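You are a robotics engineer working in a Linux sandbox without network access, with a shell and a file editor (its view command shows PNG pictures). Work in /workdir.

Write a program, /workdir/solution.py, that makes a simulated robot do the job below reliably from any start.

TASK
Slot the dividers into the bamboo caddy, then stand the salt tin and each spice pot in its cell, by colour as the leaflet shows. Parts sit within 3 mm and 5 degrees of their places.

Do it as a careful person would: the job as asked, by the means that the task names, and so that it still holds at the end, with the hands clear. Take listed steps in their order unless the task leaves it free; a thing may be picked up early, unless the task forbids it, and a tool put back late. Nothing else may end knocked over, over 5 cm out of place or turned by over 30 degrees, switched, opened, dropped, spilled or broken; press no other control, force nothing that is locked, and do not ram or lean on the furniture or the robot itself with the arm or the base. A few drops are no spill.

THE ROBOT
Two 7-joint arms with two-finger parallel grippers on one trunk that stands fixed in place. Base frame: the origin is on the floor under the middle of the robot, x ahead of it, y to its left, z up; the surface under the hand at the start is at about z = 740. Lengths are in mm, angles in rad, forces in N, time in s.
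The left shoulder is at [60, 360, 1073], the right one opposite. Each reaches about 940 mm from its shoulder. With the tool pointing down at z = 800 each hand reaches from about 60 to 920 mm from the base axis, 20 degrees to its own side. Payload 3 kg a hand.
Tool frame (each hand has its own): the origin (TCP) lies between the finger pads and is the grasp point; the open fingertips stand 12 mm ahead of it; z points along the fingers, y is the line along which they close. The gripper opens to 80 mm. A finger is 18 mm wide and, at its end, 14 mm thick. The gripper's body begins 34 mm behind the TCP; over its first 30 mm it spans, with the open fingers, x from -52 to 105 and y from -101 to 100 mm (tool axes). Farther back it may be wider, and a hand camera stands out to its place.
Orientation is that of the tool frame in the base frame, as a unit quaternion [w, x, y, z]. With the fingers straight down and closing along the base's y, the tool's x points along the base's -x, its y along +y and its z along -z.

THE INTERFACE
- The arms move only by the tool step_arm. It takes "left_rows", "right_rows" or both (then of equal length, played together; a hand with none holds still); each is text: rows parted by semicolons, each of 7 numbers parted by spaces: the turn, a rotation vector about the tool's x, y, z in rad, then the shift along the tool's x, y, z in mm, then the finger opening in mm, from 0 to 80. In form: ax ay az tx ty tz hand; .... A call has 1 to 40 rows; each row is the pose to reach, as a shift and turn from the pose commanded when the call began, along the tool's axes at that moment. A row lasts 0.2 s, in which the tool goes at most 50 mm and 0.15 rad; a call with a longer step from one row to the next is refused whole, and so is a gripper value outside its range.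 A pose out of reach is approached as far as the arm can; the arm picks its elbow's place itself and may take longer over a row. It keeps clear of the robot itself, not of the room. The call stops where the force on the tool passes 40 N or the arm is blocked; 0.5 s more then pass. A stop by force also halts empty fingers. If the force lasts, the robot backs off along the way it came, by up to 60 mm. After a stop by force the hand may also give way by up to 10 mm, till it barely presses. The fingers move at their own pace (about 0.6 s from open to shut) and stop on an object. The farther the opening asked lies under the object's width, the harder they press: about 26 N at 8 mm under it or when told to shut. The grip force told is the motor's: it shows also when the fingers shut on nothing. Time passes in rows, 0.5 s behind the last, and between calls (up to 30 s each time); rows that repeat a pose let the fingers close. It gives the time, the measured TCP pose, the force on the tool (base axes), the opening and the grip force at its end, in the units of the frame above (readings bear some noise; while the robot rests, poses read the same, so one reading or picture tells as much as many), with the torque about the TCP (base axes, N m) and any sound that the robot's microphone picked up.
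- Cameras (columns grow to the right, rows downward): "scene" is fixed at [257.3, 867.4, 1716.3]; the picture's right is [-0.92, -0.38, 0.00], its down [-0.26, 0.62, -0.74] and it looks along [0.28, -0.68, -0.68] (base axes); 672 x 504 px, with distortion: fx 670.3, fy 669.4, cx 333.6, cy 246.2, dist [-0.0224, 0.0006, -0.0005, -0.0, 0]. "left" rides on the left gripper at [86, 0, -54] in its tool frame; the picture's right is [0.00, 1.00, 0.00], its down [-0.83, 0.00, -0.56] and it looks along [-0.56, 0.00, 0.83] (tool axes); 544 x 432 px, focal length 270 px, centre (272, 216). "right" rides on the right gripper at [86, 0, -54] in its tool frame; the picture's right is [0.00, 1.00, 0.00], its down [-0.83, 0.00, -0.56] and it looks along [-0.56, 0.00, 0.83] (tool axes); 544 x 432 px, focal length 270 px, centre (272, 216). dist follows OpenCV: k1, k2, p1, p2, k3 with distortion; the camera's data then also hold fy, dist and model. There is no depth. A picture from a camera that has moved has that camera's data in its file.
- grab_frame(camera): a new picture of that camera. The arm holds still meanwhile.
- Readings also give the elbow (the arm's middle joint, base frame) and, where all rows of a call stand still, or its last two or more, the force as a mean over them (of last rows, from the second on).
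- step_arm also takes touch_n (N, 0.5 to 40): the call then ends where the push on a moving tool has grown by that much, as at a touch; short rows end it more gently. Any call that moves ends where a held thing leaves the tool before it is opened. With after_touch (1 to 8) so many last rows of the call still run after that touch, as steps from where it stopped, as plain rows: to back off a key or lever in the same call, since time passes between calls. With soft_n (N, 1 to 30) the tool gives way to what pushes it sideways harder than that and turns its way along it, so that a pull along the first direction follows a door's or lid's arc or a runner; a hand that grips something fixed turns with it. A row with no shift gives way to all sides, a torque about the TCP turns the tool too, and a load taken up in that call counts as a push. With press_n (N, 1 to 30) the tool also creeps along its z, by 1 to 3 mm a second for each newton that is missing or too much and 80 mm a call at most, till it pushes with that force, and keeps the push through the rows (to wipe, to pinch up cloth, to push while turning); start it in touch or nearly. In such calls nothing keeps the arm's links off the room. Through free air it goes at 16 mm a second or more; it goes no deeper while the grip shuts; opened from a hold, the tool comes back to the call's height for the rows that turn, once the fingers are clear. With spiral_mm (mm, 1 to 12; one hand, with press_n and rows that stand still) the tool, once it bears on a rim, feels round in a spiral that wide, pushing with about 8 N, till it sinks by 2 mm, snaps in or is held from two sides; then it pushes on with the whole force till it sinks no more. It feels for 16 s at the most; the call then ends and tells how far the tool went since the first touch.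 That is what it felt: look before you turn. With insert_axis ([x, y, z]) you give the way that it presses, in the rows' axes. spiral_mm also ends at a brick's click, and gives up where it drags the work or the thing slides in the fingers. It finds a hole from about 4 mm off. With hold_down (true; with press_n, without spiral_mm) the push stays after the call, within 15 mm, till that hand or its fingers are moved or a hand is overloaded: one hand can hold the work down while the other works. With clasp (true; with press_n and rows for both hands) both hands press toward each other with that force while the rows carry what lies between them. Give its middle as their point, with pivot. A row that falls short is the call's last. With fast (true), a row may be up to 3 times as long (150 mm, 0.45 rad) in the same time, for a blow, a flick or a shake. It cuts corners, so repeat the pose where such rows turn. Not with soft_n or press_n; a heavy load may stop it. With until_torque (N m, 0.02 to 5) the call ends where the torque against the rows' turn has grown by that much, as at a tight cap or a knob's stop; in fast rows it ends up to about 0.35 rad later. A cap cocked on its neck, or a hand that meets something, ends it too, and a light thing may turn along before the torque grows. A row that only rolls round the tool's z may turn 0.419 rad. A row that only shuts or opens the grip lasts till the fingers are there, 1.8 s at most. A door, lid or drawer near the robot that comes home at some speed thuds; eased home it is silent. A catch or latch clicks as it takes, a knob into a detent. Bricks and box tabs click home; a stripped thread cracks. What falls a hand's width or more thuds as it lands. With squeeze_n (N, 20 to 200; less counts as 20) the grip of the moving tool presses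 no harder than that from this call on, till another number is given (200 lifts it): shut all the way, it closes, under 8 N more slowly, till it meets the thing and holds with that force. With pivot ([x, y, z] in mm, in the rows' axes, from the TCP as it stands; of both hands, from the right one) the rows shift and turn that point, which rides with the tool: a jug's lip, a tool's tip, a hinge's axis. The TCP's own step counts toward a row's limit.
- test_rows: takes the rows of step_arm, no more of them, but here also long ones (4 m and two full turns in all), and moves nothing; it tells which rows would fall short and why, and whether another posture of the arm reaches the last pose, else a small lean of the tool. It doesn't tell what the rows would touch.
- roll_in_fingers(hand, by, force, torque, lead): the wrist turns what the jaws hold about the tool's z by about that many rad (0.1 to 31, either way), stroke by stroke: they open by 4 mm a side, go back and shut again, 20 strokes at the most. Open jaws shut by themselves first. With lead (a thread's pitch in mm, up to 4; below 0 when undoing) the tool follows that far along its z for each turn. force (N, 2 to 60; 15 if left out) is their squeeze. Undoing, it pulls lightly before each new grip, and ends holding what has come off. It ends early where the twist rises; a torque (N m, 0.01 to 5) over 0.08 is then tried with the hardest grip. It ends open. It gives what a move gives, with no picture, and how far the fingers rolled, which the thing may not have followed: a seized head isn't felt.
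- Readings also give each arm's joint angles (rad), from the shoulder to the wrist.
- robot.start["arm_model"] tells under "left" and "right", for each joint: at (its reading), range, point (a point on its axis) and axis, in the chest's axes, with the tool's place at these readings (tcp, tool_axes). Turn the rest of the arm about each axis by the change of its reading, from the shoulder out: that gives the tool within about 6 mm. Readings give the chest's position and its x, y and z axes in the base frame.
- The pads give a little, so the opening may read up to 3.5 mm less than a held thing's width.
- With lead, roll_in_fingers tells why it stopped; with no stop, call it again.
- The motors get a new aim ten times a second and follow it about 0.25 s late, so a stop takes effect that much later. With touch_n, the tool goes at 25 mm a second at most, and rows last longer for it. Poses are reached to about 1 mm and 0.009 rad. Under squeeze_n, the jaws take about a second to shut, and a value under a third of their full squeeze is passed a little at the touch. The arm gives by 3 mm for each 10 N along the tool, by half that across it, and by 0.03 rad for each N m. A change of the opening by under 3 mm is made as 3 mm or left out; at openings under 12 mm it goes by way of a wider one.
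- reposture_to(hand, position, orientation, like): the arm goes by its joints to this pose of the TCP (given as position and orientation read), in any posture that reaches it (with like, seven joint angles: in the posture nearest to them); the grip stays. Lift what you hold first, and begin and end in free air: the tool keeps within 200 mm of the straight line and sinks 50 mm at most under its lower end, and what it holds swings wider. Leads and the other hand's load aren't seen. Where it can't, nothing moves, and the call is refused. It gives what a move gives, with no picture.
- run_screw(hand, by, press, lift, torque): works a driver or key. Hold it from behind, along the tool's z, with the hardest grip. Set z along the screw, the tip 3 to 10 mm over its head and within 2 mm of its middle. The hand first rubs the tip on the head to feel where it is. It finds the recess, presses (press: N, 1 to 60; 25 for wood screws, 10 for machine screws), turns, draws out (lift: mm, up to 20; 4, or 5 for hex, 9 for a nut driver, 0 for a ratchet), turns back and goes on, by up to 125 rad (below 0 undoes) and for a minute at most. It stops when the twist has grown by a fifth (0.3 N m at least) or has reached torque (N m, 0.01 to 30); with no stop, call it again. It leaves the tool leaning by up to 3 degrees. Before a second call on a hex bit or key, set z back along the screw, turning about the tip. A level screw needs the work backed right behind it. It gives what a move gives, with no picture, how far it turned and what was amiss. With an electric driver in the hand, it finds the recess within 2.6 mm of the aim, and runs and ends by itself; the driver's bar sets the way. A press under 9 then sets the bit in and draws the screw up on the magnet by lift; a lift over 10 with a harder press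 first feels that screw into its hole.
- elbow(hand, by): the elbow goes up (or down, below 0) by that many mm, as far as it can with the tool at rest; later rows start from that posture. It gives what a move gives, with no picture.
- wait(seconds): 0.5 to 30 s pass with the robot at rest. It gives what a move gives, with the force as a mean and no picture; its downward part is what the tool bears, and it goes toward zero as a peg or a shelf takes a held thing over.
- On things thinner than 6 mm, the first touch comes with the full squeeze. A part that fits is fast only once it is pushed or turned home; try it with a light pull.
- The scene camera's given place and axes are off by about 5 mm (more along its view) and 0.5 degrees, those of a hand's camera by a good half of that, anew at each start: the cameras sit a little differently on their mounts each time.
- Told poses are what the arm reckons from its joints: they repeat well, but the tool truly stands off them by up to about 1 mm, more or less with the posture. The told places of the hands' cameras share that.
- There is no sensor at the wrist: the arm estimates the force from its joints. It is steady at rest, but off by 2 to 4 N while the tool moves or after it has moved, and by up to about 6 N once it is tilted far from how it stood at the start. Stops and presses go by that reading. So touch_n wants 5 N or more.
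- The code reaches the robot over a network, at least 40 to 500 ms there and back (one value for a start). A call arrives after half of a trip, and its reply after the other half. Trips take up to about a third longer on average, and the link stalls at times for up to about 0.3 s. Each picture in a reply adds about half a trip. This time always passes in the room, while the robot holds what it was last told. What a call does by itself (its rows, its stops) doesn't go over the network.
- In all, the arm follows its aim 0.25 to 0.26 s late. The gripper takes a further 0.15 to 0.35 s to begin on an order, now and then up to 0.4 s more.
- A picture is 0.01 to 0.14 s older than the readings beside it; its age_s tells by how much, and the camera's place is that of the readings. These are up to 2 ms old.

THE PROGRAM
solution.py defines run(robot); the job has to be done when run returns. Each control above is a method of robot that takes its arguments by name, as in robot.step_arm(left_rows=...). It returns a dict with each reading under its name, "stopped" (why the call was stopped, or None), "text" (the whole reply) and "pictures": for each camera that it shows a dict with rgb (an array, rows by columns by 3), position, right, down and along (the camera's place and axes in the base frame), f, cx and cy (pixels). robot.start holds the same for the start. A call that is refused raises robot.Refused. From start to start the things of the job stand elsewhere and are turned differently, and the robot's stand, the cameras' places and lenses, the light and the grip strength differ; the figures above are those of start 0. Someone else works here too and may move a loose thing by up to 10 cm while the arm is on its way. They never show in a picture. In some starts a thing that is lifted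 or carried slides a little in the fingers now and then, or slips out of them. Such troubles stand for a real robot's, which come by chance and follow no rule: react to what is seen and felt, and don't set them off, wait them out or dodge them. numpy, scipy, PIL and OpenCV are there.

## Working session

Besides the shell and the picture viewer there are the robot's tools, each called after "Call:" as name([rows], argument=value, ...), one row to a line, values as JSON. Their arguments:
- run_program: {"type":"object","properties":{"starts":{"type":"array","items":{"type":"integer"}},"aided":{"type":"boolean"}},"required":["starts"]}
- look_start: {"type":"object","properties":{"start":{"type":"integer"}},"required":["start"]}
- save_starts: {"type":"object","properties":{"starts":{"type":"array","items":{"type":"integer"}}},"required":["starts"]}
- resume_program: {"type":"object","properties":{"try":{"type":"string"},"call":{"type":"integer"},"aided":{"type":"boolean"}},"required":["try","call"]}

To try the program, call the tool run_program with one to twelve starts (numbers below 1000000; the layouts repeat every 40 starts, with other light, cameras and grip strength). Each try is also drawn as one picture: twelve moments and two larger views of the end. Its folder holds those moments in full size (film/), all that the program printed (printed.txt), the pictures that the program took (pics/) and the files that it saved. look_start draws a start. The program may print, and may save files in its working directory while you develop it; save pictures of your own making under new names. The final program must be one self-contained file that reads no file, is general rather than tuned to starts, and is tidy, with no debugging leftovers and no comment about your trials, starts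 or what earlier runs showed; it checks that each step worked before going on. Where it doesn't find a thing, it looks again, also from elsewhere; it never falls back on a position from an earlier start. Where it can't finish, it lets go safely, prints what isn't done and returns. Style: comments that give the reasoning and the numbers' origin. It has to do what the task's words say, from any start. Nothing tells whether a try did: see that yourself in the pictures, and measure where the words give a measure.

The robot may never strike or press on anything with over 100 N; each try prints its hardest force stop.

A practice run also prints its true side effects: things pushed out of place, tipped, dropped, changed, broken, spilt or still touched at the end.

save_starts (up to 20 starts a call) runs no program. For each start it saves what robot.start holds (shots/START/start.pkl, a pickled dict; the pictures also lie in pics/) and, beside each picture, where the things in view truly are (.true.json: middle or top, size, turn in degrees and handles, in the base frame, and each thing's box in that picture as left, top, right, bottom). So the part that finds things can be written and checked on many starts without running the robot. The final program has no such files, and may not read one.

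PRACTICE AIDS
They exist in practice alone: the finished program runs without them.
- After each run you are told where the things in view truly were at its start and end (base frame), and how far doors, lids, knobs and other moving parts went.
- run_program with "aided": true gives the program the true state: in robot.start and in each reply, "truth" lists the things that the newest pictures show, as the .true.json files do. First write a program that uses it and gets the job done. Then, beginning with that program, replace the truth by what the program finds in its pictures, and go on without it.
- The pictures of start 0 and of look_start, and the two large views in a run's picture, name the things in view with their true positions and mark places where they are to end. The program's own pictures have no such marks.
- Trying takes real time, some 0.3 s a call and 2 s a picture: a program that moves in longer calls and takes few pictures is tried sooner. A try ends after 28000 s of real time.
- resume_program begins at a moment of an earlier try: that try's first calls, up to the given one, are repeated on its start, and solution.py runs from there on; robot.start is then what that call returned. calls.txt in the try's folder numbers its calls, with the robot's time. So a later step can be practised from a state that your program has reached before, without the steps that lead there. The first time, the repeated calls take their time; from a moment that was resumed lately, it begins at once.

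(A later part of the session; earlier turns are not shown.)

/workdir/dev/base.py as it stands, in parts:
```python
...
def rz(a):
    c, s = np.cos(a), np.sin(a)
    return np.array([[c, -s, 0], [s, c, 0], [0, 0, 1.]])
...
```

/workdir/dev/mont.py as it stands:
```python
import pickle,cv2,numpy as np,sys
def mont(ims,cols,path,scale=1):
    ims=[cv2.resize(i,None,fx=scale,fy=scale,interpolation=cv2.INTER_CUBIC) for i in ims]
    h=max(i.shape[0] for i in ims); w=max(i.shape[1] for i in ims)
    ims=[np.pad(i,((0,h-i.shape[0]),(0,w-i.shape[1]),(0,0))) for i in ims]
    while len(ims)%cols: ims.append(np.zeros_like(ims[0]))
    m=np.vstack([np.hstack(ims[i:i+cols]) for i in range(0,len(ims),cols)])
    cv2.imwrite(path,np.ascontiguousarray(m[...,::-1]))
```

View /workdir/pics/a.png

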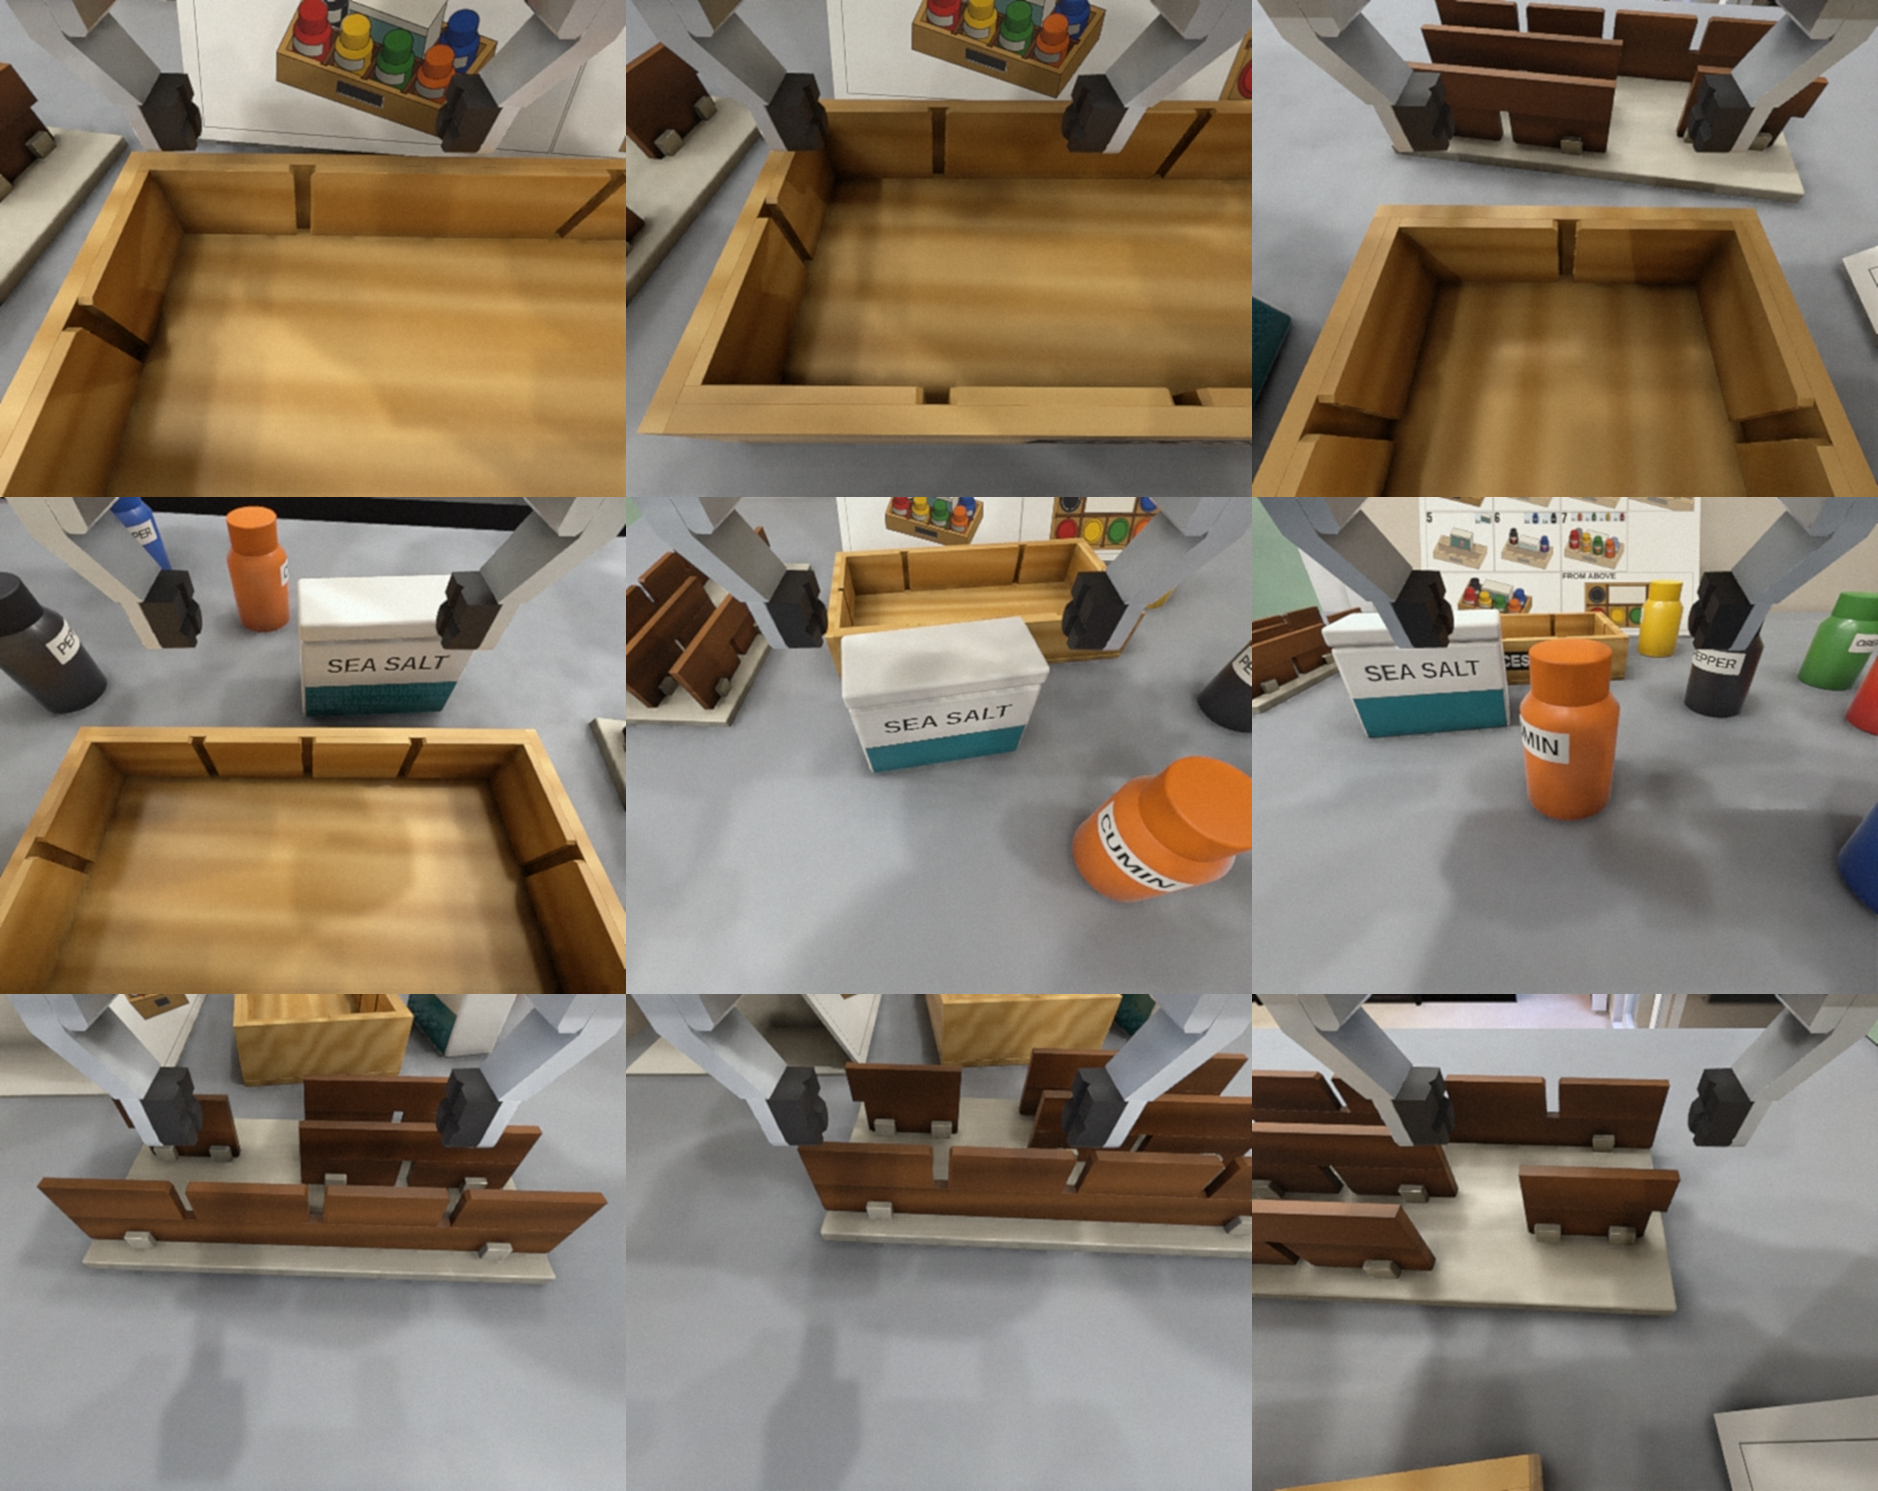

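View /workdir/pics/b.png

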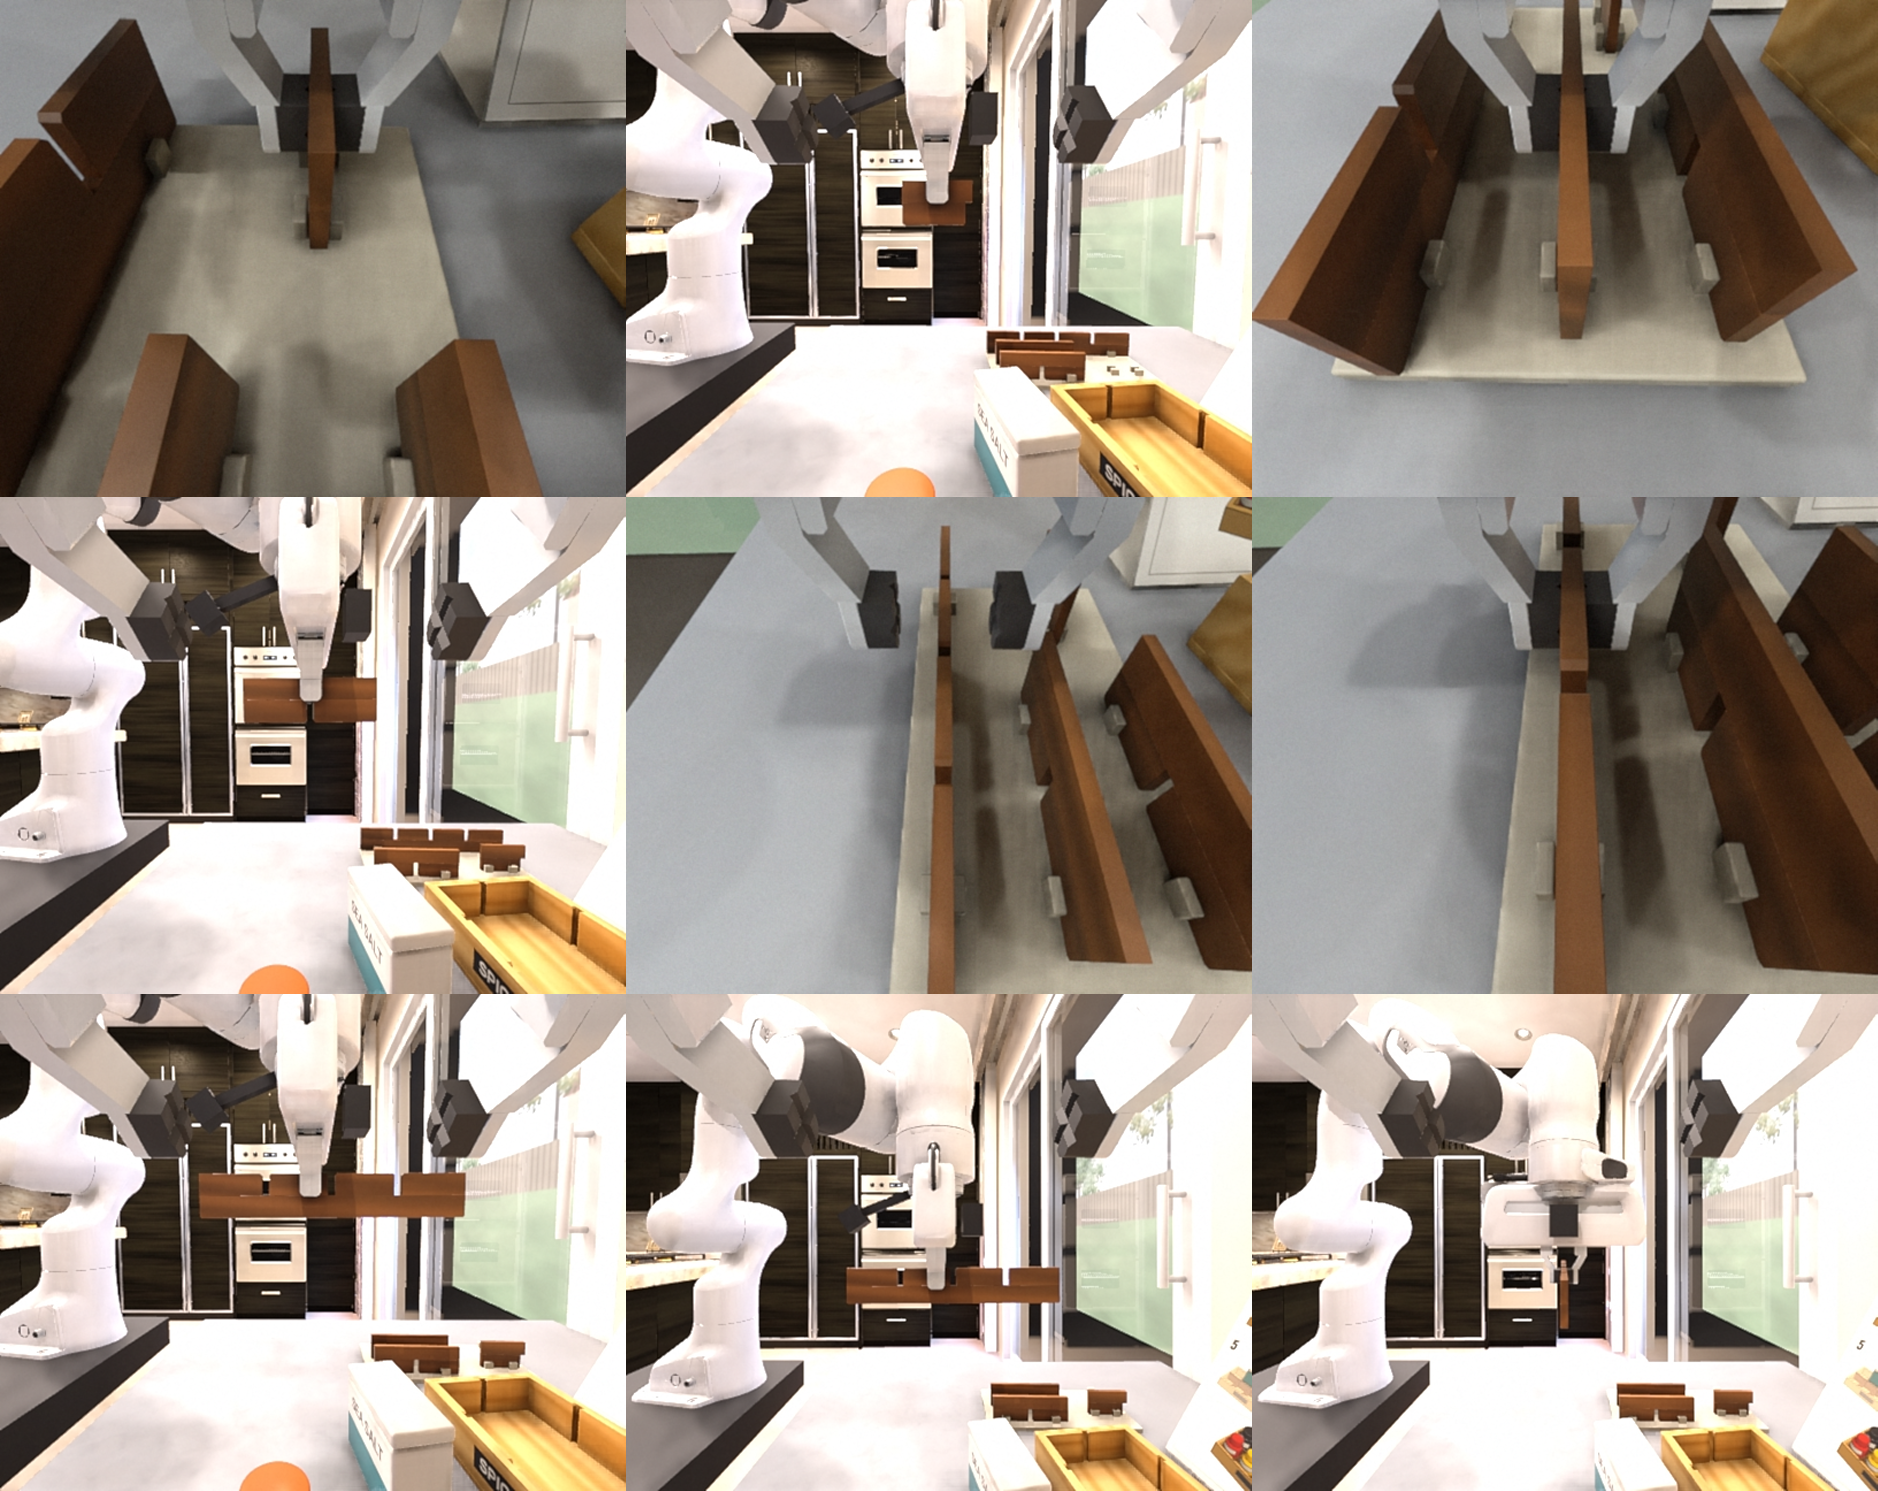

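```bash
cd /workdir; python3 - <<'E'
import sys; sys.path.insert(0,'dev')
from mont import *
S=pickle.load(open('runs/005_start0/shots.pkl','rb'))
def cr(i,x,y,w=110,h=80,g=1):
    im=S[i]['rgb'][::-1,::-1][y:y+h,x:x+w].astype(float)
    return (255*(im/255)**g).astype(np.uint8)
mont([cr(3,215,300),cr(5,215,175),cr(2,210,135),cr(5,30,330),cr(25,220,140,g=.7),cr(32,200,140,g=.7),cr(39,165,135,g=.7),cr(39,310,135,g=.7),cr(19,270,140,g=.6)],3,'pics/a.png',5)
E
```

```text
(no output)
```

View /workdir/pics/a.png

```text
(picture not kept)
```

```bash
cd /workdir; ls dev runs; python3 - <<'E'
import pickle, numpy as np
# kinematics: check the arm model against readings, and list link constants
st=pickle.load(open('shots/0/start.pkl','rb'))
for h in ('left','right'):
    m=st['arm_model'][h]; P=np.array(m['point']); A=np.array(m['axis'])
    print(h, np.linalg.norm(P[3]-P[0]), np.linalg.norm(P[4]-P[3]), np.array(m['tcp'])-P[5], m['range'])
E
grep -h "^move" runs/005_start0/printed.txt | cut -c1-170 | sed -n '1,12p'
```

```text
dev:
base.py
e1.py
e2.py
mont.py

runs:
002_start1
004_start0
005_start0
left 326.6071799578203 392.7519064243992 [  83.6  -26.7 -207.1] [[-2.86234, 2.86234], [-1.72788, 1.72788], [-2.86234, 2.86234], [0.10472, 3.03687], [-2.86234, 2.86234], [-0.57596, 3.12414], [-3.64774, 2.07694]]
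right 326.6074095913931 392.74398785977615 [  87.2   11.7 -207.1] [[-2.86234, 2.86234], [-1.72788, 1.72788], [-2.86234, 2.86234], [0.10472, 3.03687], [-2.86234, 2.86234], [-0.57596, 3.12414], [-3.64774, 2.07694]]
move right [ 400 -450 1050] err [ 0.  -0.1 -0.2] [0. 0. 0.] t 2.1 None F [-0.3, 2.1, -1.5] w 80.0 [-0.098, -0.602, -0.155, 2.698, -0.101, 1.042, -0.176] []
move left [711.   3. 900.] err [ 0.1 -0.1 -0.2] [ 0.002   0.0001 -0.0061] t 5.1 None F [-0.6, 0.4, -0.1] w 80.0 [0.375, 0.805, 0.178, 1.318, -0.15, 1.035, 0.693] []
move left [731.   3. 850.] err [0.  0.  0.6] [0.002  0.0001 0.0039] t 6.4 None F [-0.9, -0.6, 0.1] w 80.0 [0.382, 0.946, 0.161, 1.196, -0.155, 1.014, 0.686] []
move left [761.  63. 812.] err [-0.2  0.4 -0.6] [-0.0039 -0.0022  0.0039] t 8.1 None F [-0.5, -0.7, 1.5] w 80.0 [0.302, 1.011, 0.147, 1.182, -0.148, 0.955, 0.592] []
move left [721.  63. 812.] err [-0.3 -0.6  0.5] [ 0.0021 -0.0019 -0.0041] t 9.4 None F [0.2, -0.3, 0.1] w 80.0 [0.307, 0.878, 0.148, 1.426, -0.157, 0.848, 0.625] []
move left [711.  23. 860.] err [0.  0.1 0.1] [-0.0024  0.0059  0.0059] t 10.7 None F [0.0, -0.2, 1.1] w 80.0 [0.354, 0.829, 0.162, 1.381, -0.141, 0.948, 0.675] []
move left [711.  23. 860.] err [ 0.7  0.4 -0.3] [ 0.0002 -0.0028 -0.0018] t 14.5 None F [-0.4, 0.5, -0.1] w 80.0 [0.632, 0.831, -0.206, 1.388, 0.185, 0.939, 2.073] []
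move left [696. 143. 815.] err [-0.3 -0.2 -0.1] [-0.0012 -0.0043 -0.0018] t 16.2 None F [1.3, -0.9, 0.0] w 80.0 [0.574, 0.738, -0.272, 1.707, 0.274, 0.73, 1.855] []
move left [711.   3. 870.] err [-0.1  0.1 -0.1] [ 0.0012  0.0043 -0.0018] t 18.1 None F [-0.5, 0.5, 1.2] w 80.0 [0.688, 0.859, -0.26, 1.318, 0.234, 0.998, 2.077] []
move left [711.   3. 870.] err [0.7 0.  0.4] [0.0039 0.0022 0.0019] t 21.7 None F [0.0, -0.2, 0.1] w 80.0 [0.49, 0.84, 0.016, 1.319, -0.016, 0.986, 0.634] []
move left [711.   3. 870.] err [-0.3  0.4 -0.3] [-0.0056 -0.0003 -0.0005] t 25.3 None F [-0.4, 1.0, 0.0] w 80.0 [0.29, 0.859, 0.291, 1.33, -0.26, 0.988, -0.819] []
move left [681.   3. 900.] err [0.5 0.  0.1] [ 0.0018 -0.0036 -0.0008] t 27.6 None F [0.9, 0.9, 0.0] w 80.0 [0.178, 0.756, 0.447, 1.473, -0.367, 0.991, -1.515] []
```

```bash
cd /workdir; cat > dev/colours.py <<'E'
import sys; sys.path.insert(0,'dev')
from base import *
import json
np.set_printoptions(precision=2,suppress=True,linewidth=200)
def proj(c,P):
    C=np.array([c['right'],c['down'],c['along']]); q=(P-c['position'])@C.T
    return np.c_[c['f']*q[:,0]/q[:,2]+c['cx']-.5, c['f']*q[:,1]/q[:,2]+c['cy']-.5]
rng=np.random.default_rng(0)
acc={}
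for s in range(40):
    st=pickle.load(open(f'shots/{s}/start.pkl','rb'))
    for h in ('left','right','scene'):
        c=st['pictures'][h]; im=cv2.GaussianBlur(c['rgb'].astype(np.float32),(0,0),0.8); H,W=im.shape[:2]
        def get(P):
            u=np.round(proj(c,P)).astype(int); ok=(u[:,0]>0)&(u[:,0]<W)&(u[:,1]>0)&(u[:,1]<(H if h=='scene' else 290))
            return im[u[ok,1],u[ok,0]]
        g=get(np.c_[rng.uniform(350,850,3000),rng.uniform(-450,500,3000),np.full(3000,740)])
        ch=g/g.sum(1,keepdims=True); m=np.median(ch,0); g=g[np.abs(ch-m).max(1)<0.025]; grey=np.median(g,0)
        acc.setdefault('grey',[]).append(np.r_[grey/grey.mean(),grey.mean()])
        for t in json.load(open(f'shots/{s}/pics/000_{h}.true.json'))['things']:
            if 'box' not in t or h=='scene': continue
            p=np.array(t['centre']); n=t['name']
            for part in ('top','side'):
                if 'pot' in n: P=p+rng.uniform(-1,1,(30,3))*[6,6,0]+[0,0,43] if part=='top' else p+rng.uniform(-1,1,(30,3))*[8,8,4]+[0,0,-32]
                elif 'caddy' in n: P=p+(rng.uniform(-1,1,(60,3))*[110,50,0]+[0,0,23])@rz(np.radians(t['yaw'])).T
                elif 'long' in n: P=p+(rng.uniform(-1,1,(60,3))*[110,0,8]+[0,0,8])@rz(np.radians(t['yaw'])).T
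                elif 'tin' in n: P=p+(rng.uniform(-1,1,(60,3))*[40,10,0]+[0,0,41])@rz(np.radians(t['yaw'])).T
                elif 'holder' in n: P=p+(rng.uniform(-1,1,(60,3))*[50,110,0])@rz(np.radians(t['yaw'])).T
                else: continue
                v=get(P)
                if len(v)<20: continue
                v=np.median(v,0)/grey
                hsv=cv2.cvtColor(v[None,None].astype(np.float32),cv2.COLOR_RGB2HSV)[0,0]
                if hsv[0]>300: hsv[0]-=360
                acc.setdefault(n+' '+(part if 'pot' in n else ''),[]).append(hsv)
for k,v in sorted(acc.items()):
    v=np.array(v); print(f'{k:22s}',len(v),*[np.percentile(v[:,i],[0,5,50,95,100]) for i in range(v.shape[1])])
S=pickle.load(open('runs/005_start0/shots.pkl','rb'))
for h in('left','right'):
    a=[]
    for s in S:
        if s['cam']==h:
            C=np.array([s['right'],s['down'],s['along']]).T
            M=s['R'].T@C; a.append(np.r_[s['R'].T@(s['position']-s['tcp']),M.T.ravel()])
    np.set_printoptions(precision=4); print(np.mean(a,0),np.std(a,0))
E
python3 dev/colours.py
```

```text
bamboo caddy           139 [31.12 33.36 35.36 36.8  37.78] [0.57 0.58 0.64 0.7  0.72] [0.71 0.92 1.13 1.39 1.5 ]
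cumin pot side         64 [ -1.22  14.11  23.7   26.55 221.34] [0.19 0.31 0.8  0.86 0.87] [0.76 0.83 1.09 1.33 1.49]
cumin pot top          49 [24.35 24.94 26.5  28.25 32.42] [0.66 0.7  0.83 0.9  0.91] [1.18 1.28 1.49 1.74 1.79]
divider holder         85 [20.87 24.2  32.04 38.75 40.65] [0.15 0.19 0.25 0.51 0.69] [0.56 0.66 0.85 0.98 1.04]
grey                   120 [0.95 0.99 1.05 1.11 1.16] [0.97 0.99 1.   1.02 1.03] [0.87 0.88 0.95 1.02 1.06] [ 97.26 110.08 129.8  156.9  187.5 ]
juniper pot side       40 [218.87 219.75 221.52 223.74 225.26] [0.53 0.56 0.62 0.69 0.72] [0.61 0.7  0.95 1.32 1.41]
juniper pot top        32 [219.7  219.91 221.01 221.98 223.39] [0.49 0.53 0.62 0.68 0.68] [0.99 1.05 1.19 1.42 1.54]
long divider           80 [16.75 23.18 26.46 28.34 29.24] [0.18 0.47 0.56 0.66 0.69] [0.42 0.43 0.56 0.93 1.04]
oregano pot side       40 [  9.09  46.58 104.5  112.28 151.81] [0.03 0.08 0.52 0.6  0.88] [0.31 0.64 0.81 1.24 1.43]
oregano pot top        19 [103.47 103.79 105.25 106.78 107.02] [0.52 0.52 0.55 0.57 0.57] [0.94 0.95 1.   1.05 1.05]
paprika pot side       42 [ 2.91  3.35  4.36  8.33 23.1 ] [0.09 0.17 0.73 0.78 0.79] [0.97 1.07 1.21 1.45 1.5 ]
paprika pot top        35 [4.67 4.88 5.68 6.38 6.46] [0.67 0.7  0.77 0.8  0.8 ] [1.23 1.28 1.38 1.5  1.53]
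pepper pot side        69 [-53.15 -38.86  17.34 260.77 293.  ] [0.01 0.03 0.07 0.22 0.3 ] [0.16 0.2  0.31 1.11 1.47]
pepper pot top         43 [-14.67  -7.51  20.16  27.65  32.38] [0.04 0.05 0.1  0.16 0.16] [0.28 0.31 0.38 0.43 0.44]
sea salt tin           91 [ 22.31  34.49  41.07 107.16 169.37] [0.01 0.02 0.06 0.11 0.12] [1.22 1.34 1.5  1.72 1.85]
turmeric pot side      54 [10.36 30.71 44.16 46.08 49.91] [0.05 0.18 0.83 0.9  0.91] [0.37 0.74 1.2  1.34 1.57]
turmeric pot top       20 [45.81 46.17 47.   48.77 48.82] [0.8  0.85 0.87 0.88 0.9 ] [1.32 1.42 1.64 1.78 1.79]
[ 85.3095  -0.5329 -55.3598   0.0006   1.       0.0015  -0.8268   0.0013  -0.5625  -0.5625  -0.0009   0.8268] [0.1828 0.1972 0.1606 0.001  0.     0.0013 0.0008 0.001  0.0012 0.0012 0.0013 0.0008]
[ 86.778   -0.4183 -53.0017   0.0008   1.      -0.0005  -0.828    0.0004  -0.5607  -0.5607   0.0009   0.828 ] [0.0936 0.1073 0.2324 0.0003 0.     0.0006 0.0006 0.0005 0.0008 0.0008 0.0005 0.0006]
```

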